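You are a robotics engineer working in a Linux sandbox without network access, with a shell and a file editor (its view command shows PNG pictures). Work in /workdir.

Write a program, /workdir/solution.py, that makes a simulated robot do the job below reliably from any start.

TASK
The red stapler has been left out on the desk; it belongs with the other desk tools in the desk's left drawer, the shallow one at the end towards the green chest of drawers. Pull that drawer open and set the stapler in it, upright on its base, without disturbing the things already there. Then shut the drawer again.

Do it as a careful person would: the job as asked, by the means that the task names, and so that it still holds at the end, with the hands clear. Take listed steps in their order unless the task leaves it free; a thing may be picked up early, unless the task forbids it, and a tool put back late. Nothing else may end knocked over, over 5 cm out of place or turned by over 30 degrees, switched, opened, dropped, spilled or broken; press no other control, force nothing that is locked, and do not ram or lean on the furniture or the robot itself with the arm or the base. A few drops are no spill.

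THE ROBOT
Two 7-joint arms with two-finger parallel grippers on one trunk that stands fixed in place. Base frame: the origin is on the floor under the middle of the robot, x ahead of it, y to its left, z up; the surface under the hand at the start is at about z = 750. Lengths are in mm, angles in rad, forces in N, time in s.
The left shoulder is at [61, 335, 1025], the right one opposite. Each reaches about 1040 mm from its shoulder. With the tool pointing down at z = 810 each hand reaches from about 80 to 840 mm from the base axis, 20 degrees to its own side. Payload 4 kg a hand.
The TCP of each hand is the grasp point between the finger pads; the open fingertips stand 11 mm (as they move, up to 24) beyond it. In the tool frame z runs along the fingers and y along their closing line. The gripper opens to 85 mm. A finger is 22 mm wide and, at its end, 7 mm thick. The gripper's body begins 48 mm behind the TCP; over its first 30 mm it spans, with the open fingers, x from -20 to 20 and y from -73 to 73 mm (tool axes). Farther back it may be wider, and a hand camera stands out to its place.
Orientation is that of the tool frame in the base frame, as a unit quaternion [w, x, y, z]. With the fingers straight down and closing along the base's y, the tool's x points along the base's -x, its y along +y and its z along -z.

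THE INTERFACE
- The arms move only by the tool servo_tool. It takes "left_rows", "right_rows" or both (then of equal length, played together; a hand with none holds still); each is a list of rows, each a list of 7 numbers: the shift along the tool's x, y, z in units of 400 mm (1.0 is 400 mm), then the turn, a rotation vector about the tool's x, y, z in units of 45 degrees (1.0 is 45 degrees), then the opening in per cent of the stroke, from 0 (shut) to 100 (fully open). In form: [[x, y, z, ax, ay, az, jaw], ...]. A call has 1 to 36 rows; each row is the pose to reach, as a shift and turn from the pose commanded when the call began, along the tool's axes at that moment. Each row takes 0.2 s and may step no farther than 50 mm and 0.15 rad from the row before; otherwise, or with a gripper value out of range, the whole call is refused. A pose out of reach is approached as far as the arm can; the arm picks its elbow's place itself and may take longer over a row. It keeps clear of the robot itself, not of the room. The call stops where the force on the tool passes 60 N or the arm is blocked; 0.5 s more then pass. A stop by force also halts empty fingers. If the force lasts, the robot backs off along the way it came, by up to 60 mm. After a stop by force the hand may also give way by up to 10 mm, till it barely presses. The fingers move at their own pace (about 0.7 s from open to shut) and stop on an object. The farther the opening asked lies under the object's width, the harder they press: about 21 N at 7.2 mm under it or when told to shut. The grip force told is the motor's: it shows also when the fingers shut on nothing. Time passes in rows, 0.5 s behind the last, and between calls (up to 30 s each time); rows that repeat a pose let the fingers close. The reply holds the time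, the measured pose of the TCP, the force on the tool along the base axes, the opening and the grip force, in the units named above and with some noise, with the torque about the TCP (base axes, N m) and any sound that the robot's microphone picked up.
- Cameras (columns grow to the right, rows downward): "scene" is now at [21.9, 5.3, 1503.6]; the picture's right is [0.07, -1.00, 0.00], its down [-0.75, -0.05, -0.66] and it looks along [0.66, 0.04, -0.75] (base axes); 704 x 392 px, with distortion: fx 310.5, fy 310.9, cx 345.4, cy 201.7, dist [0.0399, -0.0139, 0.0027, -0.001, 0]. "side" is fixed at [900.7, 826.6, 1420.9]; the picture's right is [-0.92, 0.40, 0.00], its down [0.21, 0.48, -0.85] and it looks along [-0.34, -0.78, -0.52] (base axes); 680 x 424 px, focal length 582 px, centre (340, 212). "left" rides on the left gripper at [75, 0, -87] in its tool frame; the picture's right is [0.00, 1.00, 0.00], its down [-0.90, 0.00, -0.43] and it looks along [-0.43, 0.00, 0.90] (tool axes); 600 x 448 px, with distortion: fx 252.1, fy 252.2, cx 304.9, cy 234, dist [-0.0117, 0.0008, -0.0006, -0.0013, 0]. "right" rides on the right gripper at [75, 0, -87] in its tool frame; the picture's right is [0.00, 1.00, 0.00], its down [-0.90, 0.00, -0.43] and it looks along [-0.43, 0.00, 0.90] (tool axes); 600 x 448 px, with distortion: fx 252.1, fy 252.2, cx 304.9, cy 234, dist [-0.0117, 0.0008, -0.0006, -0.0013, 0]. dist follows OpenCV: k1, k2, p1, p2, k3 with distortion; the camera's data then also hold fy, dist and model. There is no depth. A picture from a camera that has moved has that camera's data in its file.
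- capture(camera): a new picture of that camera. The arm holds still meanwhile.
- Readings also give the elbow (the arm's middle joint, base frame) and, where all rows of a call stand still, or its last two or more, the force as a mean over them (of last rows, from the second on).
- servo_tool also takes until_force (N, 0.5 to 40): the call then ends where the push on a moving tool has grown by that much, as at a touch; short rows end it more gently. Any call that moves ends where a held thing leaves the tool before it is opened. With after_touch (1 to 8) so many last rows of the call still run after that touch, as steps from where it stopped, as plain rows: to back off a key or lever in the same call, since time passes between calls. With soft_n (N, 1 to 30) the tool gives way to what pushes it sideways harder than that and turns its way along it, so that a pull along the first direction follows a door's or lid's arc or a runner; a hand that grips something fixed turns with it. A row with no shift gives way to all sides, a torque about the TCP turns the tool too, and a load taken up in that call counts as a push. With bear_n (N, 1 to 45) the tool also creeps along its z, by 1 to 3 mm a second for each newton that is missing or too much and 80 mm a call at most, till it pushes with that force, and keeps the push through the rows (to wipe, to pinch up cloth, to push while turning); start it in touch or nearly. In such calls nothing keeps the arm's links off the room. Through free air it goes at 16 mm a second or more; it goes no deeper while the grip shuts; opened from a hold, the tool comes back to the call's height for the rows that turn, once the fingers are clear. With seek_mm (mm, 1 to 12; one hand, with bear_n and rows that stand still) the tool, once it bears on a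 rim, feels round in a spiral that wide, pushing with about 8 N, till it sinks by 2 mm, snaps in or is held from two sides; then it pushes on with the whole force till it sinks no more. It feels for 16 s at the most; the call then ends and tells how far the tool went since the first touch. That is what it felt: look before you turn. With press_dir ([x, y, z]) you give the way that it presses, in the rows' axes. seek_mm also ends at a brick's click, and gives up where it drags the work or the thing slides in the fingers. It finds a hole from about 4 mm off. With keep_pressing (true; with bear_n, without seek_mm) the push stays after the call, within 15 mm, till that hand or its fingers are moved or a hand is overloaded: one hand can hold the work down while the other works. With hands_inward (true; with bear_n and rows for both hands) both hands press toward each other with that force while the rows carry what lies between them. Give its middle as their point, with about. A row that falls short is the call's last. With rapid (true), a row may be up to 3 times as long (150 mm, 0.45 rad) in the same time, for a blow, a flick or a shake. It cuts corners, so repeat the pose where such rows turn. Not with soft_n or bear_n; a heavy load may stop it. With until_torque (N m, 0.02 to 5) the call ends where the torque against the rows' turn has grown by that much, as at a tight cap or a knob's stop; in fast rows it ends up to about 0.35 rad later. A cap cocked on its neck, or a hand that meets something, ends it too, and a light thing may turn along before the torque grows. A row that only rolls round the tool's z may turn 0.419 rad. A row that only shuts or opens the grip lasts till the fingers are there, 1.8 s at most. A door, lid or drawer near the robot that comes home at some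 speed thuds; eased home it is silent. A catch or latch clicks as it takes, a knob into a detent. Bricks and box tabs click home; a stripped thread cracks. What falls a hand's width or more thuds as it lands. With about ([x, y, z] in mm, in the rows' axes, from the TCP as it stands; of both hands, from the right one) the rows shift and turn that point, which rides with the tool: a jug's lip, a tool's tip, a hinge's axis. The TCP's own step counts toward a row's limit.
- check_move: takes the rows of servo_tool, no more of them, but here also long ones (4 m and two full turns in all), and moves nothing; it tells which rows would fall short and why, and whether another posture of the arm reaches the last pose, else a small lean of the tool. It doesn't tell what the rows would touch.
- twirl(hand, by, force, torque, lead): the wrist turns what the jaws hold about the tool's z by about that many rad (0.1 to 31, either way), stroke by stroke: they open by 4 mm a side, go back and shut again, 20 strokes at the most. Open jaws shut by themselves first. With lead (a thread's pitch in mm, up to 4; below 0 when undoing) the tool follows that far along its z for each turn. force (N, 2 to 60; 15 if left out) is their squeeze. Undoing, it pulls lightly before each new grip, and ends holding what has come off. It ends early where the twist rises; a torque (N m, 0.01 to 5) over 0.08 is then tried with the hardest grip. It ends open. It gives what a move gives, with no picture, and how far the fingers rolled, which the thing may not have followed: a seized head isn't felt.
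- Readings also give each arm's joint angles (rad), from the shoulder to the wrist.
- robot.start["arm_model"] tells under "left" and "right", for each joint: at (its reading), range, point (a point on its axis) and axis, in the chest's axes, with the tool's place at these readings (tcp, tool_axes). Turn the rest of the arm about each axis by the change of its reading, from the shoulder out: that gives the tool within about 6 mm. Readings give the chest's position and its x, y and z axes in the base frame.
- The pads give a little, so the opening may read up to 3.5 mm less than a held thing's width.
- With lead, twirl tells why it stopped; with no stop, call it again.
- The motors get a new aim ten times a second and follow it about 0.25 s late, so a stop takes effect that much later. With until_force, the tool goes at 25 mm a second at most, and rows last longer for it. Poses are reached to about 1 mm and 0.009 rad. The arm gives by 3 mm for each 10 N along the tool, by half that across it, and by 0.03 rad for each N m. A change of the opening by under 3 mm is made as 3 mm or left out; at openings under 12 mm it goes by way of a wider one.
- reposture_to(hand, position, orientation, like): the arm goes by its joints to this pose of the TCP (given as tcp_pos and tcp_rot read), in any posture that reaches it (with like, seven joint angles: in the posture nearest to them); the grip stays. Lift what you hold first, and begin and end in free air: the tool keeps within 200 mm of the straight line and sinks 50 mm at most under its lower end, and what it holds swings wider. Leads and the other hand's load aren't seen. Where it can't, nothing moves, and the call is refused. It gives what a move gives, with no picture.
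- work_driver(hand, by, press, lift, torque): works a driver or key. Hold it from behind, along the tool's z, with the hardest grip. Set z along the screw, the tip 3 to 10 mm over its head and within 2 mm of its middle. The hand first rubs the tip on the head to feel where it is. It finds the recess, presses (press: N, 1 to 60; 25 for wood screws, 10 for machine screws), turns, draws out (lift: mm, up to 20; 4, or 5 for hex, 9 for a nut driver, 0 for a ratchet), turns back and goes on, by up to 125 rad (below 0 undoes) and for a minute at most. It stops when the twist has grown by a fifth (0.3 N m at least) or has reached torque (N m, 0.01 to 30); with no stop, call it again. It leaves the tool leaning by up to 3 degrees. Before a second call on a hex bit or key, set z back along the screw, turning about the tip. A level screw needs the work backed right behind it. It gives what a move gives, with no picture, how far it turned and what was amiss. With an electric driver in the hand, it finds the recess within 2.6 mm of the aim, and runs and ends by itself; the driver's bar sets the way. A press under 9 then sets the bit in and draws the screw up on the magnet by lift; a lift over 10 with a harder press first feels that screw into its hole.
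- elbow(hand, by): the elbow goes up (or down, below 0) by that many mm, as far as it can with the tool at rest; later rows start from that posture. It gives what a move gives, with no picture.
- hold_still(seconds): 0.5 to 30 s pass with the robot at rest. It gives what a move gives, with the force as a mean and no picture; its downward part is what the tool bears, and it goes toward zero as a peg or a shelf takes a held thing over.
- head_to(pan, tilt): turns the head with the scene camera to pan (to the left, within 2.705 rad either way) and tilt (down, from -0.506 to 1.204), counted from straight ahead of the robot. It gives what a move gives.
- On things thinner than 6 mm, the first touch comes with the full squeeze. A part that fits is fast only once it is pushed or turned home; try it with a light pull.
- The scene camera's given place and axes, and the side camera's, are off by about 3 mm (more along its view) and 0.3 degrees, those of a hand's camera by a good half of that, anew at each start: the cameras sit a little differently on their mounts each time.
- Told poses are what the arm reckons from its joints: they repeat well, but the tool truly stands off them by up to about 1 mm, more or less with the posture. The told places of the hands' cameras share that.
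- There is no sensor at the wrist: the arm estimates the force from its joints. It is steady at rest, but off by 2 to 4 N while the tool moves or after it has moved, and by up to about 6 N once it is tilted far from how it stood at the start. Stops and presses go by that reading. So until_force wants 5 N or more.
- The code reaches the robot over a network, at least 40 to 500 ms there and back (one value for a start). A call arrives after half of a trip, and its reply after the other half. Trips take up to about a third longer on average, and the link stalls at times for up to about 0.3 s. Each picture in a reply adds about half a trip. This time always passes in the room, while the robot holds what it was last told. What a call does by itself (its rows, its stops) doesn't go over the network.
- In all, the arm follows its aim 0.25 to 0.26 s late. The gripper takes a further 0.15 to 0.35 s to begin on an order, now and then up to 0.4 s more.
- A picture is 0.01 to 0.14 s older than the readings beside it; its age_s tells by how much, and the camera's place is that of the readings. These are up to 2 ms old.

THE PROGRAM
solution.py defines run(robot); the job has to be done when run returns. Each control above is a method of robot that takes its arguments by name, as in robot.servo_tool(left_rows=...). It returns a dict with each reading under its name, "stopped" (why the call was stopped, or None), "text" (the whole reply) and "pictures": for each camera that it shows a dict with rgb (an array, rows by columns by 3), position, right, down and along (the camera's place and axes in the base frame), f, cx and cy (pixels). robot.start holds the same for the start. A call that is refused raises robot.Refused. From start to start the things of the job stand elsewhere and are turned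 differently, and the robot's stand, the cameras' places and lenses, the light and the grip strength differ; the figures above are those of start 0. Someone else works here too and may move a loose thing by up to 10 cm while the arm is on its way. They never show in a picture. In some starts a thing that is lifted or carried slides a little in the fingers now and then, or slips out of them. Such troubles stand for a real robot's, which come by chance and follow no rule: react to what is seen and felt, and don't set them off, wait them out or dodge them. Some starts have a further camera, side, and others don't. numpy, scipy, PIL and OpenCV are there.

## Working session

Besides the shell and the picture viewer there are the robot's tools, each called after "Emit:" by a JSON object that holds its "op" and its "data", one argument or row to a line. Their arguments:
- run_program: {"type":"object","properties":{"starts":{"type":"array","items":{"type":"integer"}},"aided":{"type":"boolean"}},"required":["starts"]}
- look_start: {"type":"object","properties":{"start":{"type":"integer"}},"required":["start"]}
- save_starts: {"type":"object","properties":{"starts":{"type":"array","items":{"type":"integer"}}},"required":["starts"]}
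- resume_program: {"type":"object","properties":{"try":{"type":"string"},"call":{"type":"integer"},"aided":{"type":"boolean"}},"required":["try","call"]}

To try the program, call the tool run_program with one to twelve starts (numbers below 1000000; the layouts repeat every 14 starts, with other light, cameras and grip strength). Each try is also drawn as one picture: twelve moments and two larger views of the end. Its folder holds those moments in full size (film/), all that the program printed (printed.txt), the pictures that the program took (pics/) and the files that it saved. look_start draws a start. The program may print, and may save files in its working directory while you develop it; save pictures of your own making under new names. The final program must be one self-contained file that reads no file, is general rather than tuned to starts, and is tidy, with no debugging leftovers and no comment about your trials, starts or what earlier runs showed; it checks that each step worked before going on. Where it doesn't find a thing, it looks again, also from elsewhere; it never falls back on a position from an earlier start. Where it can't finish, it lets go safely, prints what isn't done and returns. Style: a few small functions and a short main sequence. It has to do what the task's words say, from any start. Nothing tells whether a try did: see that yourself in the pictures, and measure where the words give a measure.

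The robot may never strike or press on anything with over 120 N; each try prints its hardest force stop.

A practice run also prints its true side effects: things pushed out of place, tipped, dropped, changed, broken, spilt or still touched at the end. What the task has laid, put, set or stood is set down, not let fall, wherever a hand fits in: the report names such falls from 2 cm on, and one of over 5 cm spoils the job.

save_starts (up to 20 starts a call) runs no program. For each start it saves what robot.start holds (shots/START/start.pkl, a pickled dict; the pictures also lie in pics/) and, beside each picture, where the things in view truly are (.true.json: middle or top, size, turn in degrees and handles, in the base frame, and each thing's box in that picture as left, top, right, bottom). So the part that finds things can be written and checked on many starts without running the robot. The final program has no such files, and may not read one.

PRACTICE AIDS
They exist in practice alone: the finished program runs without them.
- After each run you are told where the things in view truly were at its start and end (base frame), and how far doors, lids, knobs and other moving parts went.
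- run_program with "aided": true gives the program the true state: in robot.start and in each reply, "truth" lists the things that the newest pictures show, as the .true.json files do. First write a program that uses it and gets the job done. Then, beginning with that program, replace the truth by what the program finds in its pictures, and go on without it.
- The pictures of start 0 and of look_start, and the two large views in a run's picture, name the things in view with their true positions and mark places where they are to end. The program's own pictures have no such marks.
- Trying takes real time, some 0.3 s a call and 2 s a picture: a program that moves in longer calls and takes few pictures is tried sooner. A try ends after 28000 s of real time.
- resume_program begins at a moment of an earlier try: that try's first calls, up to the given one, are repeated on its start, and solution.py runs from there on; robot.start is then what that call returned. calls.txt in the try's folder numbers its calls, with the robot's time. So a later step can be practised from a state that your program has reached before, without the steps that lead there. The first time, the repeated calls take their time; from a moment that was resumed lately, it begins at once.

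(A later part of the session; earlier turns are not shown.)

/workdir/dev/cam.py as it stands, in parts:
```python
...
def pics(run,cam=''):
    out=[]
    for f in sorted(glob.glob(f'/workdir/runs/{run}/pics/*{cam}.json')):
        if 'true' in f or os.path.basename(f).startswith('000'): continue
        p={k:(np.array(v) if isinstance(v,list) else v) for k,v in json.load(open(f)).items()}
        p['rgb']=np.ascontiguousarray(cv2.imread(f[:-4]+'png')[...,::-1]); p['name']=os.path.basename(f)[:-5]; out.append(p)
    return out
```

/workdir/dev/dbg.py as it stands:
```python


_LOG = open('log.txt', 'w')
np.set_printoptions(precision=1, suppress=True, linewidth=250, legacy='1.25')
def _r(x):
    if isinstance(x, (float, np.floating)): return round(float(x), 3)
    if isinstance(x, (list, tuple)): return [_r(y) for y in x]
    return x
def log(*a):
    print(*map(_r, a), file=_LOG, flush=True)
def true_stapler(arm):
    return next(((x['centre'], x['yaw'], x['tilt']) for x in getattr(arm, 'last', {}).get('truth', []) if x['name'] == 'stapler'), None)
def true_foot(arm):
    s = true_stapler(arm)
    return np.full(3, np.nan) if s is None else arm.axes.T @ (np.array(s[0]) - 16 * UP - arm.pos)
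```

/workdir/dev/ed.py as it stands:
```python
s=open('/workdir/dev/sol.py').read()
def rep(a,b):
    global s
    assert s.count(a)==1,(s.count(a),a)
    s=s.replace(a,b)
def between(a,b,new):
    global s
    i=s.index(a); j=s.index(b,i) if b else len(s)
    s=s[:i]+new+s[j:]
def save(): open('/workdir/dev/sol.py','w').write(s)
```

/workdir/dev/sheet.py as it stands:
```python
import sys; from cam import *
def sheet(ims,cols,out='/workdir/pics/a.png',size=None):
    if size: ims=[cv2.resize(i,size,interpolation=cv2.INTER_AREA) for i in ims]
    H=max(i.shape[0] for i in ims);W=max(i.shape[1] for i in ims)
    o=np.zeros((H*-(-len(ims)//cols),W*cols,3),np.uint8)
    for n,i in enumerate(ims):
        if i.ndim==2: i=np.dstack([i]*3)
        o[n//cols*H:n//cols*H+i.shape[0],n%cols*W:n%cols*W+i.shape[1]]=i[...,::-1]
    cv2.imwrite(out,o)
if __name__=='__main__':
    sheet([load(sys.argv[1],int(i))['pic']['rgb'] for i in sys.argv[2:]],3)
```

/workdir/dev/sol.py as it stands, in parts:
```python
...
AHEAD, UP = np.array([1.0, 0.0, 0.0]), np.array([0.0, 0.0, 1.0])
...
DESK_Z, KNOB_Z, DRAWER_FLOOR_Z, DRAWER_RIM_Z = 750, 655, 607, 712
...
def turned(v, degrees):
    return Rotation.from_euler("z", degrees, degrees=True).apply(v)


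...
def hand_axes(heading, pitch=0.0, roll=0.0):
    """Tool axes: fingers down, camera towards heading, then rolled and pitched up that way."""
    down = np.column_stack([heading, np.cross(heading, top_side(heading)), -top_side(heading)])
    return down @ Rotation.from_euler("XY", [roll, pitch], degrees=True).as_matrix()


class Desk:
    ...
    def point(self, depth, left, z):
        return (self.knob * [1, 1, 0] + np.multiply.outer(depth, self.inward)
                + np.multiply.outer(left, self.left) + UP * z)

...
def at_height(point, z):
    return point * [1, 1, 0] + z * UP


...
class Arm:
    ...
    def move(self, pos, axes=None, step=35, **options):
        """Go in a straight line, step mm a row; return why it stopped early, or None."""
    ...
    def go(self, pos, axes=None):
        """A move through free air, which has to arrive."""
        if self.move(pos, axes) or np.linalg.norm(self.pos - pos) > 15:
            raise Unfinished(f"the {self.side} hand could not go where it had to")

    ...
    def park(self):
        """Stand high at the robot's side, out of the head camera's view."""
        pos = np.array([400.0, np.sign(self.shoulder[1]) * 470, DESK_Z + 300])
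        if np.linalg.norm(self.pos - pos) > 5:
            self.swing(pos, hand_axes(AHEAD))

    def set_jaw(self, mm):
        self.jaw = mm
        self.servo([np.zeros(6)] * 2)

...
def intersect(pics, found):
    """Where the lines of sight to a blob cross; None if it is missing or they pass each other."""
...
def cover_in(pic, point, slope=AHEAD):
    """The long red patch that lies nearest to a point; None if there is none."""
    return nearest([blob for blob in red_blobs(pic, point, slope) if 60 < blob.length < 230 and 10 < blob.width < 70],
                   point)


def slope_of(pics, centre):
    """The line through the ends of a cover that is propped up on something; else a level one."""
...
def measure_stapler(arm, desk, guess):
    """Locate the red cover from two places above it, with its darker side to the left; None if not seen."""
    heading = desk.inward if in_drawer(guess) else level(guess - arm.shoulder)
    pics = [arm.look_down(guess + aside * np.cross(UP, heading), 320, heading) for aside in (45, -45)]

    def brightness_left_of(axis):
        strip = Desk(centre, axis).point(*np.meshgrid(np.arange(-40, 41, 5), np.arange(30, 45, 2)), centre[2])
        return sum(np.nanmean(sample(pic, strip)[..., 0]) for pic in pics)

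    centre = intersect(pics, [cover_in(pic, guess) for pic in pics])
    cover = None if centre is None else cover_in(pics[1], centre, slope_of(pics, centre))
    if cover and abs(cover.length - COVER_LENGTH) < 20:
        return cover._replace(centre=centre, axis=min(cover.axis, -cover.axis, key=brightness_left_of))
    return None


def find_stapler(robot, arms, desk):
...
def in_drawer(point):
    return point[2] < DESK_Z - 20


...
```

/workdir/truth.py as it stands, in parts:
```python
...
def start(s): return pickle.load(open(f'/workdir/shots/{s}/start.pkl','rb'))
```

Emit:
{"op": "run_program", "data": {
  "starts": [55,51,54,97,218,93,203,208,220,49],
  "aided": true
}}

```text
start 55: the program ran to its end; ended at 198 s after 102 calls; force stops 0; side effects: none; picture: runs/025_start55/film.png
truly, at the start (base frame, mm): desk left drawer middle [964.0, -175.0, 633.0], slid to 0.0 (shut 0.0, open 380.0); stapler middle [723.0, -259.0, 766.0], turned -64.0 degrees; stapler arm middle [724.0, -261.0, 791.0], turned to -0.0 degrees (shut 0.0, open 9.0)
truly, at the end (base frame, mm): desk left drawer middle [964.0, -175.0, 633.0], slid to 0.0 (shut 0.0, open 380.0); stapler middle [781.0, -316.0, 623.0], turned -44.0 degrees; pen middle [674.0, -627.0, 755.0], turned -65.0 degrees; coaster middle [559.0, -742.0, 753.0], turned -135.0 degrees; pencil middle [646.0, -684.0, 754.0], turned -53.0 degrees
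truly, parts that move: desk left drawer slides from 0 (shut) to 380 (open) mm: 0 at the start, 0 to 336.9 on the way, 0 at the end; stapler arm turns from 0 (shut) to 9 (open) degrees: -0 at the start, -0 to 0.2 on the way, -0 at the end; notebook cover turns from 0 (shut) to 175 (open) degrees: -0 at the start, -0 to -0 on the way, -0 at the end; hole punch lever turns from 0 (shut) to 16 (open) degrees: -0 at the start, -0 to -0 on the way, -0 at the end
drop at 0.81
The stapler stands in the drawer, and the drawer is shut.

start 51: the program ran to its end; ended at 193 s after 106 calls; force stops 0; side effects: none; picture: runs/025_start51/film.png
truly, at the start (base frame, mm): desk left drawer middle [964.0, -246.0, 633.0], slid to 0.0 (shut 0.0, open 380.0); stapler middle [638.0, -423.0, 766.0], turned -138.0 degrees; stapler arm middle [637.0, -424.0, 791.0], turned to -0.0 degrees (shut 0.0, open 9.0); pen middle [664.0, -708.0, 755.0], turned -65.0 degrees
truly, at the end (base frame, mm): desk left drawer middle [964.0, -246.0, 633.0], slid to 0.0 (shut 0.0, open 380.0); stapler middle [771.0, -382.0, 623.0], turned 135.0 degrees; stapler arm middle [770.0, -381.0, 648.0], turned to -0.0 degrees (shut 0.0, open 9.0)
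truly, parts that move: desk left drawer slides from 0 (shut) to 380 (open) mm: 0 at the start, 0 to 334.4 on the way, 0 at the end; stapler arm turns from 0 (shut) to 9 (open) degrees: -0 at the start, -0 to 4.1 on the way, -0 at the end; notebook cover turns from 0 (shut) to 175 (open) degrees: -0 at the start, -0 to -0 on the way, -0 at the end; hole punch lever turns from 0 (shut) to 16 (open) degrees: -0 at the start, -0 to -0 on the way, -0 at the end
drop at 0.82
The stapler stands in the drawer, and the drawer is shut.

start 54: the program ran to its end; ended at 193 s after 93 calls; force stops 0; side effects: none; picture: runs/025_start54/film.png
truly, at the start (base frame, mm): desk left drawer middle [955.0, 157.0, 633.0], slid to 0.0 (shut 0.0, open 380.0); stapler middle [830.0, -215.0, 766.0], turned -11.0 degrees
truly, at the end (base frame, mm): desk left drawer middle [955.0, 157.0, 633.0], slid to -0.0 (shut 0.0, open 380.0); stapler middle [907.0, -81.0, 623.0], turned 1.0 degrees; stapler arm middle [908.0, -81.0, 648.0], turned to -0.0 degrees (shut 0.0, open 9.0)
truly, parts that move: desk left drawer slides from 0 (shut) to 380 (open) mm: 0 at the start, 0 to 325.9 on the way, -0 at the end; stapler arm turns from 0 (shut) to 9 (open) degrees: -0 at the start, -0 to 4.2 on the way, -0 at the end; notebook cover turns from 0 (shut) to 175 (open) degrees: -0 at the start, -0 to -0 on the way, -0 at the end; hole punch lever turns from 0 (shut) to 16 (open) degrees: -0 at the start, -0 to -0 on the way, -0 at the end; desk right drawer slides from 0 (shut) to 380 (open) mm: 0 at the start, 0 to 0 on the way, 0 at the end
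drop at 0.76
The stapler stands in the drawer, and the drawer is shut.

start 97: the program ran to its end; ended at 182 s after 86 calls; force stops 0; side effects: none; picture: runs/025_start97/film.png
truly, at the start (base frame, mm): desk left drawer middle [964.0, -175.0, 633.0], slid to 0.0 (shut 0.0, open 380.0); stapler middle [723.0, -259.0, 766.0], turned -64.0 degrees; stapler arm middle [724.0, -261.0, 791.0], turned to -0.0 degrees (shut 0.0, open 9.0)
truly, at the end (base frame, mm): desk left drawer middle [964.0, -175.0, 633.0], slid to 0.0 (shut 0.0, open 380.0); stapler middle [775.0, -300.0, 623.0], turned -45.0 degrees; pen middle [674.0, -627.0, 755.0], turned -65.0 degrees; coaster middle [559.0, -742.0, 753.0], turned -135.0 degrees; pencil middle [646.0, -684.0, 754.0], turned -53.0 degrees; stapler arm middle [776.0, -301.0, 648.0], turned to -0.0 degrees (shut 0.0, open 9.0)
truly, parts that move: desk left drawer slides from 0 (shut) to 380 (open) mm: 0 at the start, 0 to 336.2 on the way, 0 at the end; stapler arm turns from 0 (shut) to 9 (open) degrees: -0 at the start, -0 to 6.1 on the way, -0 at the end; notebook cover turns from 0 (shut) to 175 (open) degrees: -0 at the start, -0 to -0 on the way, -0 at the end; hole punch lever turns from 0 (shut) to 16 (open) degrees: -0 at the start, -0 to -0 on the way, -0 at the end
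drop at 0.79
The stapler stands in the drawer, and the drawer is shut.

start 218: the program ran to its end; ended at 239 s after 126 calls; force stops 0; side effects: stapler tipped; picture: runs/025_start218/film.png
truly, at the start (base frame, mm): desk left drawer middle [964.0, -246.0, 633.0], slid to 0.0 (shut 0.0, open 380.0); stapler middle [837.0, -358.0, 766.0], turned -112.0 degrees; stapler arm middle [837.0, -359.0, 791.0], turned to -0.0 degrees (shut 0.0, open 9.0); pen middle [674.0, -660.0, 755.0], turned -65.0 degrees; pencil middle [646.0, -716.0, 754.0], turned -53.0 degrees
truly, at the end (base frame, mm): desk left drawer middle [724.0, -7.0, 633.0], slid to 338.2 (shut 0.0, open 380.0); stapler middle [534.0, -2.0, 626.0], turned -128.0 degrees; desk left drawer top [768.0, -50.0, 607.0], turned -135.0 degrees; stapler arm middle [553.0, -18.0, 625.0], turned to -0.0 degrees (shut 0.0, open 9.0); marker pen cap middle [603.0, -18.0, 615.0], turned -23.0 degrees; highlighter cap middle [607.0, -50.0, 615.0], turned -50.0 degrees; marker pen middle [622.0, 26.0, 615.0], turned -23.0 degrees; highlighter middle [644.0, -19.0, 615.0], turned -50.0 degrees; hole punch lever middle [675.0, -242.0, 665.0], turned to -0.0 degrees (shut 0.0, open 16.0); eraser middle [704.0, 111.0, 613.0], turned -115.0 degrees; crayon middle [739.0, -79.0, 611.0], turned -35.0 degrees; crayon middle [760.0, -30.0, 611.0], turned -50.0 degrees; crayon middle [767.0, 34.0, 611.0], turned -65.0 degrees; hole punch middle [683.0, -249.0, 626.0], turned -135.0 degrees
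truly, parts that move: desk left drawer slides from 0 (shut) to 380 (open) mm: 0 at the start, 0 to 338.2 on the way, 338.2 at the end; stapler arm turns from 0 (shut) to 9 (open) degrees: -0 at the start, -0 to 4.3 on the way, -0 at the end; notebook cover turns from 0 (shut) to 175 (open) degrees: -0 at the start, -0 to -0 on the way, -0 at the end; hole punch lever turns from 0 (shut) to 16 (open) degrees: -0 at the start, -0 to -0 on the way, -0 at the end
drop at 0.62
Stopped, as the stapler could not be set upright into the drawer. Not done: set the stapler in it, shut the drawer.

start 93: the program ran to its end; ended at 171 s after 91 calls; force stops 0; side effects: stapler was dropped, not set down; stapler was let fall 14 cm into its place; picture: runs/025_start93/film.png
truly, at the start (base frame, mm): desk left drawer middle [964.0, -246.0, 633.0], slid to 0.0 (shut 0.0, open 380.0); stapler middle [638.0, -423.0, 766.0], turned -138.0 degrees; stapler arm middle [637.0, -424.0, 791.0], turned to -0.0 degrees (shut 0.0, open 9.0); pen middle [664.0, -708.0, 755.0], turned -65.0 degrees; pencil middle [636.0, -764.0, 754.0], turned -53.0 degrees
truly, at the end (base frame, mm): desk left drawer middle [964.0, -246.0, 633.0], slid to 0.0 (shut 0.0, open 380.0); stapler middle [772.0, -388.0, 623.0], turned 135.0 degrees; stapler arm middle [771.0, -387.0, 648.0], turned to -0.0 degrees (shut 0.0, open 9.0)
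truly, parts that move: desk left drawer slides from 0 (shut) to 380 (open) mm: 0 at the start, 0 to 331.6 on the way, 0 at the end; stapler arm turns from 0 (shut) to 9 (open) degrees: -0 at the start, -0 to -0 on the way, -0 at the end; notebook cover turns from 0 (shut) to 175 (open) degrees: -0 at the start, -0 to -0 on the way, -0 at the end; hole punch lever turns from 0 (shut) to 16 (open) degrees: -0 at the start, -0 to -0 on the way, -0 at the end
drop at 0.75
The stapler stands in the drawer, and the drawer is shut.

start 203: the program ran to its end; ended at 111 s after 55 calls; force stops 0; side effects: stapler tipped; stapler was dropped, not set down; stapler was let fall 12 cm into its place; picture: runs/025_start203/film.png
truly, at the start (base frame, mm): desk left drawer middle [964.0, -246.0, 633.0], slid to 0.0 (shut 0.0, open 380.0); stapler middle [748.0, -175.0, 766.0], turned 45.0 degrees; stapler arm middle [749.0, -174.0, 791.0], turned to -0.0 degrees (shut 0.0, open 9.0)
truly, at the end (base frame, mm): desk left drawer middle [721.0, -3.0, 633.0], slid to 342.7 (shut 0.0, open 380.0); stapler middle [514.0, -92.0, 647.0], turned 115.0 degrees; desk left drawer top [765.0, -47.0, 607.0], turned -135.0 degrees
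truly, parts that move: desk left drawer slides from 0 (shut) to 380 (open) mm: 0 at the start, 0 to 342.7 on the way, 342.7 at the end; stapler arm turns from 0 (shut) to 9 (open) degrees: -0 at the start, -0 to -0 on the way, -0 at the end; notebook cover turns from 0 (shut) to 175 (open) degrees: -0 at the start, -0 to -0 on the way, -0 at the end; hole punch lever turns from 0 (shut) to 16 (open) degrees: -0 at the start, -0 to -0 on the way, -0 at the end
drop at 0.64
Stopped, as the stapler was not found. Not done: set the stapler in it, shut the drawer.

start 208: the program ran to its end; ended at 168 s after 92 calls; force stops 0; side effects: stapler was dropped, not set down; stapler was let fall 14 cm into its place; picture: runs/025_start208/film.png
truly, at the start (base frame, mm): desk left drawer middle [955.0, 157.0, 633.0], slid to 0.0 (shut 0.0, open 380.0); stapler middle [830.0, -215.0, 766.0], turned -11.0 degrees; stapler arm middle [831.0, -215.0, 791.0], turned to -0.0 degrees (shut 0.0, open 9.0)
truly, at the end (base frame, mm): desk left drawer middle [955.0, 157.0, 633.0], slid to 0.0 (shut 0.0, open 380.0); stapler middle [919.0, -77.0, 623.0], turned 0.0 degrees
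truly, parts that move: desk left drawer slides from 0 (shut) to 380 (open) mm: 0 at the start, 0 to 336.1 on the way, 0 at the end; stapler arm turns from 0 (shut) to 9 (open) degrees: -0 at the start, -0 to 0.7 on the way, -0 at the end; notebook cover turns from 0 (shut) to 175 (open) degrees: -0 at the start, -0 to -0 on the way, -0 at the end; hole punch lever turns from 0 (shut) to 16 (open) degrees: -0 at the start, -0 to -0 on the way, -0 at the end; desk right drawer slides from 0 (shut) to 380 (open) mm: 0 at the start, 0 to 0 on the way, 0 at the end
drop at 0.84
The stapler stands in the drawer, and the drawer is shut.

start 220: the program ran to its end; ended at 176 s after 92 calls; force stops 0; side effects: stapler was dropped, not set down; stapler was let fall 15 cm into its place; picture: runs/025_start220/film.png
truly, at the start (base frame, mm): desk left drawer middle [928.0, -140.0, 633.0], slid to 0.0 (shut 0.0, open 380.0); stapler middle [798.0, -44.0, 766.0], turned -145.0 degrees; stapler arm middle [797.0, -45.0, 791.0], turned to -0.0 degrees (shut 0.0, open 9.0)
truly, at the end (base frame, mm): desk left drawer middle [928.0, -140.0, 633.0], slid to -0.0 (shut 0.0, open 380.0); stapler middle [736.0, -281.0, 623.0], turned 135.0 degrees; pen middle [627.0, -603.0, 755.0], turned -65.0 degrees; coaster middle [523.0, -707.0, 753.0], turned -135.0 degrees; pencil middle [599.0, -660.0, 754.0], turned -53.0 degrees; stapler arm middle [735.0, -280.0, 648.0], turned to -0.0 degrees (shut 0.0, open 9.0)
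truly, parts that move: desk left drawer slides from 0 (shut) to 380 (open) mm: 0 at the start, 0 to 333.6 on the way, -0 at the end; stapler arm turns from 0 (shut) to 9 (open) degrees: -0 at the start, -0 to -0 on the way, -0 at the end; notebook cover turns from 0 (shut) to 175 (open) degrees: -0 at the start, -0 to -0 on the way, -0 at the end; hole punch lever turns from 0 (shut) to 16 (open) degrees: -0 at the start, -0 to -0 on the way, -0 at the end
drop at 0.82
The stapler stands in the drawer, and the drawer is shut.

start 49: the program ran to its end; ended at 171 s after 91 calls; force stops 0; side effects: stapler was dropped, not set down; stapler was let fall 13 cm into its place; picture: runs/025_start49/film.png
truly, at the start (base frame, mm): desk left drawer middle [964.0, -246.0, 633.0], slid to 0.0 (shut 0.0, open 380.0); stapler middle [748.0, -175.0, 766.0], turned 45.0 degrees; stapler arm middle [749.0, -174.0, 791.0], turned to -0.0 degrees (shut 0.0, open 9.0); pen middle [716.0, -656.0, 755.0], turned -65.0 degrees
truly, at the end (base frame, mm): desk left drawer middle [964.0, -246.0, 633.0], slid to 0.0 (shut 0.0, open 380.0); stapler middle [773.0, -380.0, 623.0], turned -43.0 degrees; stapler arm middle [774.0, -381.0, 648.0], turned to -0.0 degrees (shut 0.0, open 9.0)
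truly, parts that move: desk left drawer slides from 0 (shut) to 380 (open) mm: 0 at the start, 0 to 335.4 on the way, 0 at the end; stapler arm turns from 0 (shut) to 9 (open) degrees: -0 at the start, -0 to -0 on the way, -0 at the end; notebook cover turns from 0 (shut) to 175 (open) degrees: -0 at the start, -0 to -0 on the way, -0 at the end; hole punch lever turns from 0 (shut) to 16 (open) degrees: -0 at the start, -0 to -0 on the way, -0 at the end
drop at 0.84
The stapler stands in the drawer, and the drawer is shut.
```

```bash
cd /workdir && cp dev/final_v1.py solution.py; for d in runs/025_*; do echo "== $d"; sed -n '/DROPPED/,$p' $d/log.txt | grep '^truth\|^grasp\|^slide\|^still\|held thing\|passed its limit\|blocked' | sed -E 's/array//g; s/^truth \[None, /T /; s/([0-9])\.[0-9]+/\1/g; s/\(\[[^]]*\]\), //; s/ +/ /g' | cut -c1-80 | tr '\n' '|' | cut -c1-700; echo; done; cd dev; python3 - <<'E'
from cam import *
from sheet import sheet
ims=[]
for d in sorted(glob.glob('/workdir/runs/025_*')):
    r=os.path.basename(d); ps=pics(r); k=[i for i,p in enumerate(ps) if 'scene' in p['name']]
    p=ps[k[3]+1] if len(k)>3 and k[3]+1<len(ps) and 'scene' not in ps[k[3]+1]['name'] else ps[-1]
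    a=p['rgb'].copy(); cv2.putText(a,r[9:]+' '+p['name'],(5,32),0,1,(0,255,0),2); ims.append(a)
sheet(ims,5,size=(360,269))
E
```

```text
== runs/025_start203

== runs/025_start208
truth [[[830, -215, 766], -11, 0], [[623, -79, 623], 0, 0]] tilt -0|grasp right [24, 0]|still -0 -0 1 141 35|still -1 -0 1 110 37|slide [ 0 0. -4] 4 [-2. -0 -0]|slide [ 0 -0. -4] 4 [-2 -1 -0]|

== runs/025_start218
truth [[[837, -358, 766], -112, 0], [[534, -2, 626], -128, 91]] tilt 0|truth [[[837, -358, 766], -112, 0], [[534, -2, 626], -128, 91]] tilt 0|truth [[[837, -358, 766], -112, 0], [[534, -2, 626], -128, 91]] tilt 0|truth [[[837, -358, 766], -112, 0], [[534, -2, 626], -128, 91]] tilt 0|truth [[[837, -358, 766], -112, 0], [[534, -2, 626], -128, 91]] tilt 0|truth [[[837, -358, 766], -112, 0], [[534, -2, 626], -128, 91]] tilt 0|truth [[[837, -358, 766], -112, 0], [[534, -2, 626], -128, 91]] tilt 0|

== runs/025_start220
truth [[[798, -44, 766], -145, 0], [[534, -81, 623], 141, 0]] tilt -0|truth [[[798, -44, 766], -145, 0], [[534, -81, 623], 141, 0]] tilt -0|grasp right [24, 0]|still 2 -0 -1 142 36|still 2 -0 -1 113 38|slide [0 0. 0] 0 [-1 0 0. ]|slide [-0 0. -0] 1 [-0 0 -0]|

== runs/025_start49
truth [[[748, -175, 766], 45, 0], [[566, -173, 623], -50, 0]] tilt -0|grasp right [24, 0]|still -0 -0 -1 141 36|still -0 -0 -1 109 37|slide [ 0 0. -0. ] 0 [-2 0 -1]|slide [-1 0. 0] 1 [-2 0 -1]|

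== runs/025_start51
truth [[[638, -423, 766], -138, 0], [[535, -219, 626], 130, 91]] tilt -0|grasp right side [48, 0]|truth [[[638, -423, 766], -138, 0], [[560, -200, 623], 130, 0]] tilt -0|grasp right [27, -12]|still 2 -1 -1 142 36|still 2 -2 -0 115 38|slide [ 0 -0. 0] 1 [-1 -0 -0]|slide [-0 -0. 0] 0 [-1 -0 -0]|

== runs/025_start54
truth [[[830, -215, 766], -11, 0], [[652, -75, 657], 3, 29]] tilt 16|grasp right [0, 0]|still -9 0 -1 129 34|still -10 0 -1 111 36|slide [ 0 -0. -0] 0 [-9 -1 2]|slide [ 1. 0. -9] 9 [-5 -0 4]|

== runs/025_start55
truth [[[723, -259, 766], -64, 0], [[580, -114, 631], -44, 7]] tilt -0|grasp right [24, 0]|still 5 -0 1 152 37|still 4 -0 1 119 41|slide [ 0 -0. 0. ] 0 [ 4 -0 -6]|slide [-1 0. -0] 1 [ 4. -0 -6]|

== runs/025_start93
truth [[[638, -423, 766], -138, 0], [[572, -189, 623], 137, 0]] tilt -0|grasp right [24, 0]|still 3 -0 1 142 36|still 2 -0 -1 117 38|slide [-0 0. -0] 0 [ 0 -0 0]|slide [-0 -0. 0] 0 [ 0 -0 0]|

== runs/025_start97
truth [[[723, -259, 766], -64, 0], [[579, -107, 631], -48, 6]] tilt 0|grasp right [3, 0]|still -8 -0 1 120 29|still -6 -0 1 108 26|slide [-0 -0. -2] 2 [-9 0 28. ]|slide [-1 -0. 4] 5 [-10. 1 28. ]|
```

View /workdir/pics/a.png

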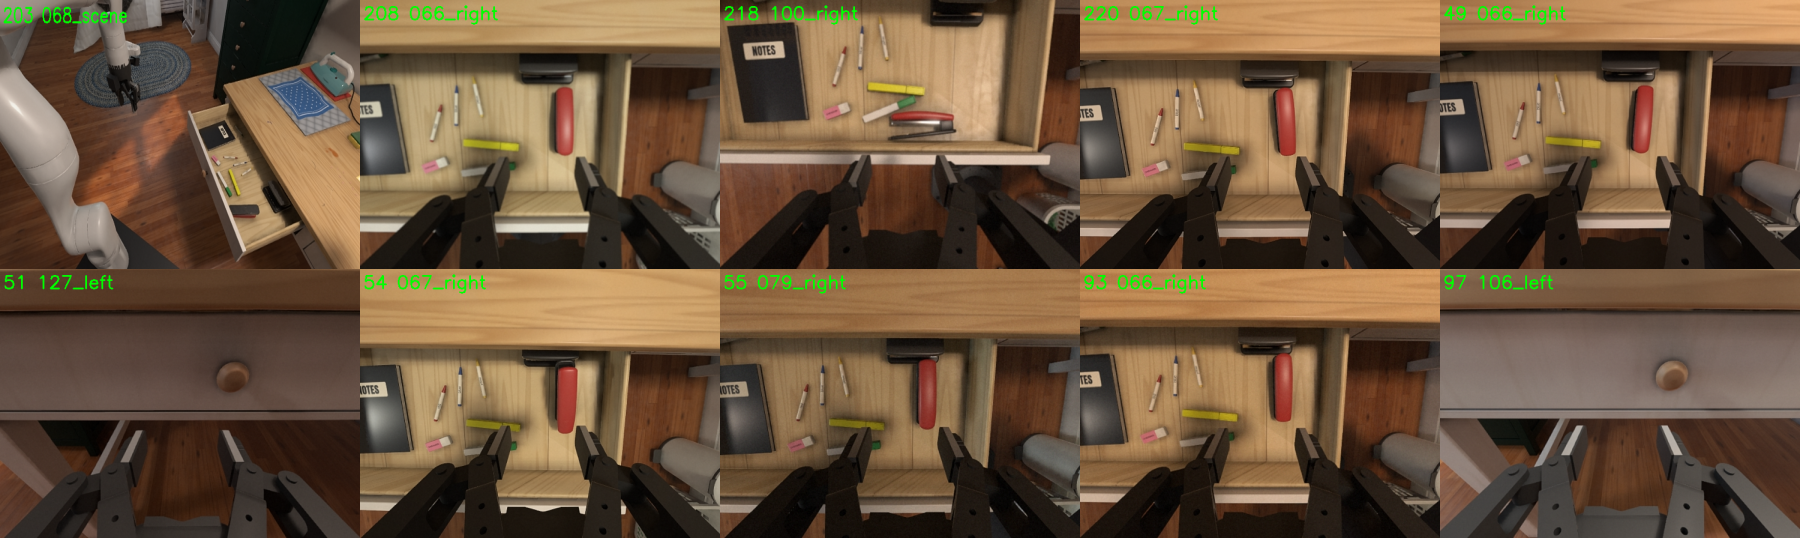

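```bash
cd /workdir/dev && python3 - <<'E'
from ed import *
rep('''    centre = intersect(pics, [cover_in(pic, guess) for pic in pics])
    cover = None if centre is None else cover_in(pics[1], centre, slope_of(pics, centre))
''','''    centre = intersect(pics, [cover_in(pic, guess) for pic in pics])
    if centre is None:
        return None
    if np.linalg.norm(centre - guess) > 80:
        return measure_stapler(arm, desk, centre)
    cover = cover_in(pics[1], centre, slope_of(pics, centre))
''')
save()
E
cat > harness_lean.py <<'E'

_deliver, _n = deliver, [0]
_run = run
MODE = [None]
def deliver(grasp, desk, path, axes):
    if in_drawer(path[-1]) and not in_drawer(grasp.foot) and _n[0] == 0:
        _n[0] = 1
        arm, points = grasp.arm, np.array(path) + grasp.point - grasp.foot
        arm.move(points[0], step=20)
        arm.move(points[1], axes, step=20)
        arm.move(points[2], axes, step=20)
        f = MODE[0]
        axes = hand_axes(turned(desk.inward, 30 * (f * 7 % 1) - 15), grasp.pitch + 25 + 15 * (f * 13 % 1), 0)
        here = desk.point(-100 + 25 * f, -225, 0) + UP * points[2][2]
        arm.move(here + 30 * UP - 20 * desk.inward, axes, step=20)
        arm.move(at_height(here - 20 * desk.inward, 730), axes, step=20)
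        arm.move(at_height(here, 720), axes, step=20)
        arm.move(at_height(here, 660), axes, step=5, until_force=5)
        arm.set_jaw(50)
        arm.jaw = 56
        log('DROPPED at', f)
        return None
    return _deliver(grasp, desk, path, axes)
def run(robot):
    import zlib
    h = zlib.crc32(robot.start['pictures']['scene']['rgb'].tobytes())
    MODE[0] = (h % 1000) / 1000
    _run(robot)
E
cat > lean.sh <<'E'
cd /workdir; for d in runs/$1_*; do echo "== ${d#runs/} $(sed -n '/DROPPED/,$p' $d/log.txt | grep '^truth\|^cover\|^grasp\|^slide\|^still\|held thing\|passed its limit\|blocked' | sed -E 's/array//g; s/^truth \[(None|\[\[[^]]*\][^]]*\]), /T /; s/^cover \[\(\[[^,]*,[^,]*, *([0-9.]+).*/z=\1/; s/([0-9])\.[0-9]+/\1/g; s/\(\[[^]]*\]\), //; s/ +/ /g' | cut -c1-80 | tr '\n' '|' | cut -c1-600)"; done
E
cd .. && cat dev/sol.py dev/dbg.py dev/harness_lean.py > solution.py
```

```text
(no output)
```

Emit:
{"op": "run_program", "data": {
  "starts": [55,51,54,93,203,220,201,202],
  "aided": true
}}

```text
start 55: the program ran to its end; ended at 186 s after 92 calls; force stops 0; side effects: none; picture: runs/026_start55/film.png
truly, at the start (base frame, mm): desk left drawer middle [964.0, -175.0, 633.0], slid to 0.0 (shut 0.0, open 380.0); stapler middle [723.0, -259.0, 766.0], turned -64.0 degrees; stapler arm middle [724.0, -261.0, 791.0], turned to -0.0 degrees (shut 0.0, open 9.0)
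truly, at the end (base frame, mm): desk left drawer middle [964.0, -175.0, 633.0], slid to 0.0 (shut 0.0, open 380.0); stapler middle [769.0, -306.0, 623.0], turned -45.0 degrees; pen middle [674.0, -627.0, 755.0], turned -65.0 degrees; coaster middle [559.0, -742.0, 753.0], turned -135.0 degrees; pencil middle [646.0, -684.0, 754.0], turned -53.0 degrees; stapler arm middle [770.0, -307.0, 648.0], turned to -0.0 degrees (shut 0.0, open 9.0)
truly, parts that move: desk left drawer slides from 0 (shut) to 380 (open) mm: 0 at the start, 0 to 337.8 on the way, 0 at the end; stapler arm turns from 0 (shut) to 9 (open) degrees: -0 at the start, -0 to 8.1 on the way, -0 at the end; notebook cover turns from 0 (shut) to 175 (open) degrees: -0 at the start, -0 to -0 on the way, -0 at the end; hole punch lever turns from 0 (shut) to 16 (open) degrees: -0 at the start, -0 to -0 on the way, -0 at the end
The stapler stands in the drawer, and the drawer is shut.

start 51: the program ran to its end; ended at 198 s after 116 calls; force stops 0; side effects: none; picture: runs/026_start51/film.png
truly, at the start (base frame, mm): desk left drawer middle [964.0, -246.0, 633.0], slid to 0.0 (shut 0.0, open 380.0); stapler middle [638.0, -423.0, 766.0], turned -138.0 degrees; stapler arm middle [637.0, -424.0, 791.0], turned to -0.0 degrees (shut 0.0, open 9.0); pen middle [664.0, -708.0, 755.0], turned -65.0 degrees
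truly, at the end (base frame, mm): desk left drawer middle [964.0, -246.0, 633.0], slid to 0.0 (shut 0.0, open 380.0); stapler middle [777.0, -379.0, 623.0], turned 136.0 degrees; stapler arm middle [776.0, -378.0, 648.0], turned to -0.0 degrees (shut 0.0, open 9.0)
truly, parts that move: desk left drawer slides from 0 (shut) to 380 (open) mm: 0 at the start, 0 to 335.2 on the way, 0 at the end; stapler arm turns from 0 (shut) to 9 (open) degrees: -0 at the start, -0 to -0 on the way, -0 at the end; notebook cover turns from 0 (shut) to 175 (open) degrees: -0 at the start, -0 to -0 on the way, -0 at the end; hole punch lever turns from 0 (shut) to 16 (open) degrees: -0 at the start, -0 to -0 on the way, -0 at the end
The stapler stands in the drawer, and the drawer is shut.

start 54: the program ran to its end; ended at 157 s after 72 calls; force stops 0; side effects: stapler tipped; picture: runs/026_start54/film.png
truly, at the start (base frame, mm): desk left drawer middle [955.0, 157.0, 633.0], slid to 0.0 (shut 0.0, open 380.0); stapler middle [830.0, -215.0, 766.0], turned -11.0 degrees
truly, at the end (base frame, mm): desk left drawer middle [626.0, 157.0, 633.0], slid to 328.8 (shut 0.0, open 380.0); stapler middle [673.0, -72.0, 676.0], turned -4.0 degrees; desk left drawer top [688.0, 157.0, 607.0], turned -90.0 degrees
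truly, parts that move: desk left drawer slides from 0 (shut) to 380 (open) mm: 0 at the start, 0 to 328.8 on the way, 328.8 at the end; stapler arm turns from 0 (shut) to 9 (open) degrees: -0 at the start, -0 to 1.5 on the way, -0 at the end; notebook cover turns from 0 (shut) to 175 (open) degrees: -0 at the start, -0 to -0 on the way, -0 at the end; hole punch lever turns from 0 (shut) to 16 (open) degrees: -0 at the start, -0 to -0 on the way, -0 at the end; desk right drawer slides from 0 (shut) to 380 (open) mm: 0 at the start, 0 to 0 on the way, 0 at the end
Stopped, as the stapler was not found. Not done: set the stapler in it, shut the drawer.

start 93: the program ran to its end; ended at 196 s after 101 calls; force stops 0; side effects: none; picture: runs/026_start93/film.png
truly, at the start (base frame, mm): desk left drawer middle [964.0, -246.0, 633.0], slid to 0.0 (shut 0.0, open 380.0); stapler middle [638.0, -423.0, 766.0], turned -138.0 degrees; stapler arm middle [637.0, -424.0, 791.0], turned to -0.0 degrees (shut 0.0, open 9.0); pen middle [664.0, -708.0, 755.0], turned -65.0 degrees; pencil middle [636.0, -764.0, 754.0], turned -53.0 degrees
truly, at the end (base frame, mm): desk left drawer middle [964.0, -246.0, 633.0], slid to 0.0 (shut 0.0, open 380.0); stapler middle [761.0, -377.0, 623.0], turned 135.0 degrees; stapler arm middle [760.0, -376.0, 648.0], turned to -0.0 degrees (shut 0.0, open 9.0)
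truly, parts that move: desk left drawer slides from 0 (shut) to 380 (open) mm: 0 at the start, 0 to 332.7 on the way, 0 at the end; stapler arm turns from 0 (shut) to 9 (open) degrees: -0 at the start, -0 to 5.3 on the way, -0 at the end; notebook cover turns from 0 (shut) to 175 (open) degrees: -0 at the start, -0 to -0 on the way, -0 at the end; hole punch lever turns from 0 (shut) to 16 (open) degrees: -0 at the start, -0 to -0 on the way, -0 at the end
The stapler stands in the drawer, and the drawer is shut.

start 203: the program ran to its end; ended at 179 s after 91 calls; force stops 0; side effects: none; picture: runs/026_start203/film.png
truly, at the start (base frame, mm): desk left drawer middle [964.0, -246.0, 633.0], slid to 0.0 (shut 0.0, open 380.0); stapler middle [748.0, -175.0, 766.0], turned 45.0 degrees; stapler arm middle [749.0, -174.0, 791.0], turned to -0.0 degrees (shut 0.0, open 9.0)
truly, at the end (base frame, mm): desk left drawer middle [964.0, -246.0, 633.0], slid to 0.0 (shut 0.0, open 380.0); stapler middle [770.0, -384.0, 623.0], turned -44.0 degrees
truly, parts that move: desk left drawer slides from 0 (shut) to 380 (open) mm: 0 at the start, 0 to 341.3 on the way, 0 at the end; stapler arm turns from 0 (shut) to 9 (open) degrees: -0 at the start, -0 to 0.8 on the way, -0 at the end; notebook cover turns from 0 (shut) to 175 (open) degrees: -0 at the start, -0 to -0 on the way, -0 at the end; hole punch lever turns from 0 (shut) to 16 (open) degrees: -0 at the start, -0 to -0 on the way, -0 at the end
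The stapler stands in the drawer, and the drawer is shut.

start 220: the program ran to its end; ended at 58 s after 24 calls; force stops 0; side effects: none; picture: runs/026_start220/film.png
truly, at the start (base frame, mm): desk left drawer middle [928.0, -140.0, 633.0], slid to 0.0 (shut 0.0, open 380.0); stapler middle [798.0, -44.0, 766.0], turned -145.0 degrees; stapler arm middle [797.0, -45.0, 791.0], turned to -0.0 degrees (shut 0.0, open 9.0)
truly, at the end (base frame, mm): desk left drawer middle [693.0, 96.0, 633.0], slid to 333.2 (shut 0.0, open 380.0); stapler middle [798.0, -44.0, 766.0], turned -145.0 degrees; desk left drawer top [736.0, 52.0, 607.0], turned -135.0 degrees; stapler arm middle [797.0, -45.0, 791.0], turned to -0.0 degrees (shut 0.0, open 9.0); marker pen middle [576.0, 134.0, 615.0], turned -37.0 degrees; highlighter middle [612.0, 83.0, 615.0], turned -50.0 degrees; eraser middle [672.0, 214.0, 613.0], turned -115.0 degrees; marker pen cap middle [547.0, 95.0, 615.0], turned -37.0 degrees; crayon middle [736.0, 136.0, 611.0], turned -65.0 degrees; highlighter cap middle [575.0, 52.0, 615.0], turned -50.0 degrees; crayon middle [728.0, 73.0, 611.0], turned -50.0 degrees; crayon middle [707.0, 23.0, 611.0], turned -35.0 degrees; pen middle [627.0, -603.0, 755.0], turned -65.0 degrees; coaster middle [523.0, -707.0, 753.0], turned -135.0 degrees; pencil middle [599.0, -660.0, 754.0], turned -53.0 degrees; notebook cover middle [835.0, 264.0, 619.0], turned to -0.0 degrees (shut 0.0, open 175.0)
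truly, parts that move: desk left drawer slides from 0 (shut) to 380 (open) mm: 0 at the start, 0 to 333.2 on the way, 333.2 at the end; stapler arm turns from 0 (shut) to 9 (open) degrees: -0 at the start, -0 to -0 on the way, -0 at the end; notebook cover turns from 0 (shut) to 175 (open) degrees: -0 at the start, -0 to -0 on the way, -0 at the end
Stopped, as it found no way there; nothing moved. Not done: set the stapler in it, shut the drawer.

start 201: the program ran to its end; ended at 182 s after 94 calls; force stops 0; side effects: none; picture: runs/026_start201/film.png
truly, at the start (base frame, mm): desk left drawer middle [964.0, -246.0, 633.0], slid to 0.0 (shut 0.0, open 380.0); stapler middle [693.0, -328.0, 766.0], turned -165.0 degrees; stapler arm middle [692.0, -328.0, 791.0], turned to -0.0 degrees (shut 0.0, open 9.0); pen middle [708.0, -664.0, 755.0], turned -65.0 degrees
truly, at the end (base frame, mm): desk left drawer middle [964.0, -246.0, 633.0], slid to 0.0 (shut 0.0, open 380.0); stapler middle [754.0, -384.0, 623.0], turned 135.0 degrees; stapler arm middle [753.0, -383.0, 648.0], turned to -0.0 degrees (shut 0.0, open 9.0)
truly, parts that move: desk left drawer slides from 0 (shut) to 380 (open) mm: 0 at the start, 0 to 341.1 on the way, 0 at the end; stapler arm turns from 0 (shut) to 9 (open) degrees: -0 at the start, -0 to 1.3 on the way, -0 at the end; notebook cover turns from 0 (shut) to 175 (open) degrees: -0 at the start, -0 to -0 on the way, -0 at the end; hole punch lever turns from 0 (shut) to 16 (open) degrees: -0 at the start, -0 to -0 on the way, -0 at the end
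The stapler stands in the drawer, and the drawer is shut.

start 202: the program ran to its end; ended at 186 s after 94 calls; force stops 0; side effects: none; picture: runs/026_start202/film.png
truly, at the start (base frame, mm): desk left drawer middle [928.0, -210.0, 633.0], slid to 0.0 (shut 0.0, open 380.0); stapler middle [724.0, -423.0, 766.0], turned 38.0 degrees; stapler arm middle [725.0, -422.0, 791.0], turned to -0.0 degrees (shut 0.0, open 9.0)
truly, at the end (base frame, mm): desk left drawer middle [928.0, -210.0, 633.0], slid to 0.0 (shut 0.0, open 380.0); stapler middle [728.0, -337.0, 623.0], turned -45.0 degrees; pen middle [644.0, -657.0, 755.0], turned -65.0 degrees; pencil middle [615.0, -714.0, 754.0], turned -53.0 degrees; stapler arm middle [729.0, -338.0, 648.0], turned to -0.0 degrees (shut 0.0, open 9.0); coaster middle [523.0, -778.0, 753.0], turned -135.0 degrees
truly, parts that move: desk left drawer slides from 0 (shut) to 380 (open) mm: 0 at the start, 0 to 336.7 on the way, 0 at the end; stapler arm turns from 0 (shut) to 9 (open) degrees: -0 at the start, -0 to 5.3 on the way, -0 at the end; notebook cover turns from 0 (shut) to 175 (open) degrees: -0 at the start, -0 to -0 on the way, -0 at the end; hole punch lever turns from 0 (shut) to 16 (open) degrees: -0 at the start, -0 to -0 on the way, -0 at the end
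The stapler stands in the drawer, and the drawer is shut.
```

```bash
cd /workdir && cp dev/final_v1.py solution.py; tail -8 runs/026_start220/log.txt | cut -c1-200; tail -4 runs/026_start220/calls.txt; echo; grep -A3 '^opened' runs/02[345]_start220/log.txt | cut -c1-200; sh dev/lean.sh 026; tail -22 runs/026_start54/log.txt | grep intersect
```

```text
left [732.1  56.2 654.4] w 35.2 F [7.4, 1.4, 2.8] q [0.358, 1.607, 0.344, 1.447, 0.449, -1.459, -0.351] t 39.3 None []
left [536.7 251.7 659.2] w 35.2 F [6.2, -4.2, -6.0] q [0.553, 1.107, 0.735, 1.922, 1.571, -0.757, -1.107] t 51.1 None []
left [536.7 251.7 659.2] w 60.0 F [0.3, -1.3, 0.2] q [0.553, 1.107, 0.733, 1.92, 1.571, -0.757, -1.107] t 52.9 None []
left [520.  267.6 661.4] w 60.0 F [0.2, -0.7, 1.1] q [0.527, 1.091, 0.733, 1.977, 1.545, -0.756, -1.025] t 53.6 None []
left [518.6 267.3 819.1] w 60.0 F [-0.5, 0.2, 0.1] q [0.682, 0.768, 0.986, 1.965, 2.03, -0.899, -1.433] t 55.3 None []
opened 338.71
left [634.2 153.3 950.7] w 60.0 F [-1.1, 0.3, -0.8] q [0.777, 0.764, 1.058, 1.433, 2.178, -1.201, -1.948] t 57.1 None []
spots [[50.4, [-156.71, -235.0]], [34.534, [-110.71, -213.0]], [33.909, [-110.71, -195.0]]]
20 53.6 s servo_tool
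21 55.3 s servo_tool
22 57.1 s servo_tool
23 57.4 s capture

runs/023_start220/log.txt:opened 338.673
runs/023_start220/log.txt-left [634.5 152.6 949.8] w 60.0 F [-0.9, 0.4, -0.1] q [0.771, 0.77, 1.052, 1.426, 2.178, -1.208, -1.951] t 57.0 None []
runs/023_start220/log.txt-spots [[50.4, [-156.673, -235.0]], [34.534, [-110.673, -213.0]], [34.0, [-110.673, -195.0]]]
runs/023_start220/log.txt-left [ 400.3  470.4 1050.2] w 60.0 F [1.2, 0.4, -0.9] q [-0.637, 0.164, -0.284, 1.672, 0.047, 1.307, 0.34] t 69.3 None []
--
runs/024_start220/log.txt:opened 338.646
runs/024_start220/log.txt-left [635.2 152.5 950.4] w 60.0 F [-0.8, 0.3, -0.2] q [0.777, 0.768, 1.058, 1.429, 2.176, -1.201, -1.957] t 57.1 None []
runs/024_start220/log.txt-spots [[50.4, [-156.646, -235.0]], [34.267, [-110.646, -213.0]], [33.745, [-110.646, -195.0]]]
runs/024_start220/log.txt-left [ 400.1  470.2 1049.7] w 60.0 F [-0.6, -0.9, -1.7] q [-0.635, 0.162, -0.286, 1.677, 0.047, 1.304, 0.346] t 68.8 None []
--
runs/025_start220/log.txt:opened 339.278
runs/025_start220/log.txt-left [634.1 154.  950.8] w 60.0 F [-1.3, 1.2, -0.9] q [0.778, 0.77, 1.068, 1.433, 2.169, -1.21, -1.955] t 57.3 None []
runs/025_start220/log.txt-spots [[50.4, [-157.278, -235.0]], [36.267, [-109.278, -211.0]], [35.994, [-109.278, -195.0]]]
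runs/025_start220/log.txt-left [ 399.9  470.3 1049.9] w 60.0 F [1.4, -0.5, -0.4] q [-0.649, 0.164, -0.302, 1.676, 0.051, 1.306, 0.34] t 69.1 None []
== 026_start201 T [[601, -195, 665], 149, 38]] tilt 36|z=702|grasp right [0, 0]|still -16 -1 1 129 36|still -16 -1 1 108 37|slide [ 0 -0. -0] 0 [-26 5 4]|slide [ 4. 0. -17] 18 [-17. 5 8]|
== 026_start202 T [[555, -154, 660], -47, 32]] tilt 19|z=688|grasp right [0, 0]|still -8 -1 -1 132 35|still -8 -1 1 112 36|slide [ 0 -0. -0] 0 [-11 -0 0]|slide [ 0 -0. -4] 4 [-9 -0 6]|
== 026_start203 T [[596, -187, 661], -27, 34]] tilt 23|z=685|grasp right [0, 0]|still -6 0 1 140 37|still -7 1 -1 115 38|slide [ 0 -0. -0. ] 0 [-11 -1 -4]|slide [ 2 0. -12] 12 [-4 -0 -2]|
== 026_start220 
== 026_start51 T [[595, -203, 663], 126, 36]] tilt 35|z=697|grasp right [0, 0]|still -15 -0 -1 130 34|still -14 -0 -1 103 35|slide [ 0 -0. 0] 0 [-22 -4 2]|right [ 539 -143. 755] w 17 F [-3, -0, 1] q [0, 0, -0, 1, 0, 0, -1] t 126 stoppe|T [[534, -137, 623], 138, 0]] tilt -0|z=648.|grasp right [0, 0]|still -2 -0 1 134 37|still -2 -0 -1 124 40|slide [0 0. 0] 0 [0 0 0]|slide [-0 0. -1] 1 [-0 0 -1]|
== 026_start54 
== 026_start55 T [[608, -126, 666], -33, 39]] tilt 18|z=704|grasp right [0, 0]|still -12 -0 -1 116 34|still -12 -0 -0 102 34|slide [-0. -0. 0] 0 [-11 1 12]|slide [ 2 -0. -3] 3 [-6 0 14]|
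== 026_start93 T [[599, -203, 663], 129, 36]] tilt 33|z=698|grasp right [0, 0]|still -15 0 1 124 34|still -15 0 0 89 36|slide [ 0 -0. -1] 1 [-20 -2 5]|slide [ 2 0. -14] 14 [-11 -2 9. ]|
intersect [668.3 -71.2 719.9] [1.596, 1.596] [[108.467, 44.61], [95.756, 45.162]]
intersect [622.6 -66.9 695.5] [3.86, 3.86] [[84.573, 34.783], [74.846, 35.3]]
intersect [706.4 -74.7 741.4] [0.334, 0.334] [[84.573, 34.783], [74.846, 35.3]]
intersect [667.8 -71.3 720.3] [1.102, 1.102] [[110.391, 44.677], [100.393, 43.831]]
intersect [620.6 -66.8 694. ] [2.71, 2.71] [[86.106, 34.848], [78.28, 34.176]]
intersect [706.7 -75.  742.5] [0.287, 0.287] [[86.106, 34.848], [78.28, 34.176]]
intersect [667.7 -72.6 714.2] [1.339, 1.339] [[105.106, 45.241], [100.681, 44.274]]
intersect [617.7 -71.2 678.8] [2.545, 2.545] [[84.301, 36.286], [80.452, 35.378]]
intersect [707.  -73.7 742.2] [0.257, 0.257] [[84.301, 36.286], [80.452, 35.378]]
```

View /workdir/runs/026_start220/film.png

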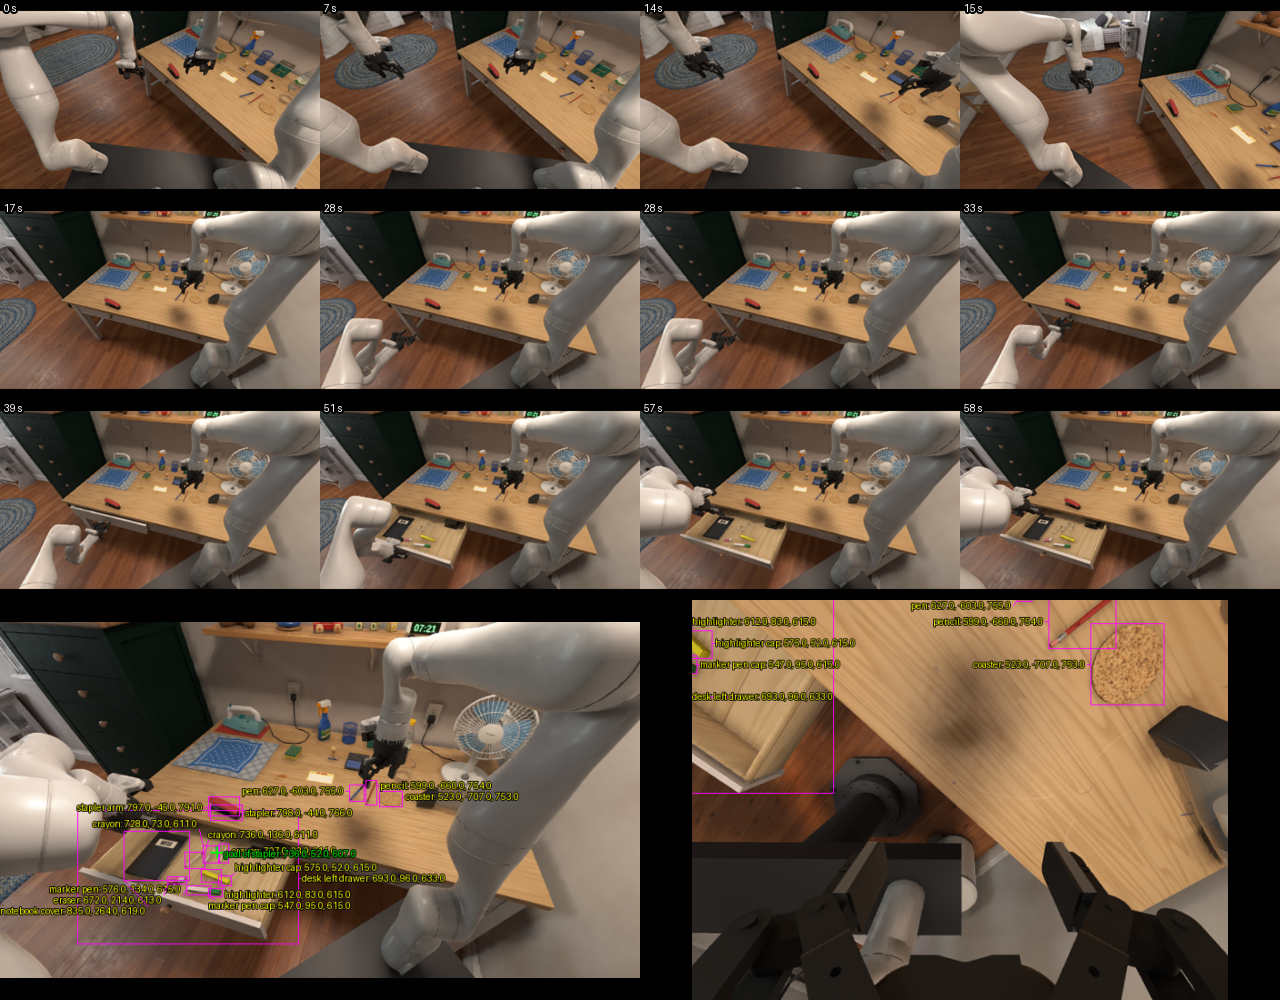

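```bash
cd /workdir && cat > dev/harness_park.py <<'E'

def run(robot):
    print([k for k in robot.start if k in ('arm_model', 'chest position')])
    arm = Arm(robot, 'left')
    pos = np.array([400.0, 470, DESK_Z + 300])
    for k in range(8):
        try:
            arm.park(); print(k, 'parked', arm.pos); return
        except robot.Refused as e:
            print(k, 'refused', e, arm.pos)
        if k >= 2:
            arm.go(arm.pos + 0.25 * (pos - arm.pos))
E
cat dev/sol.py dev/dbg.py dev/harness_park.py > solution.py
```

```text
(no output)
```

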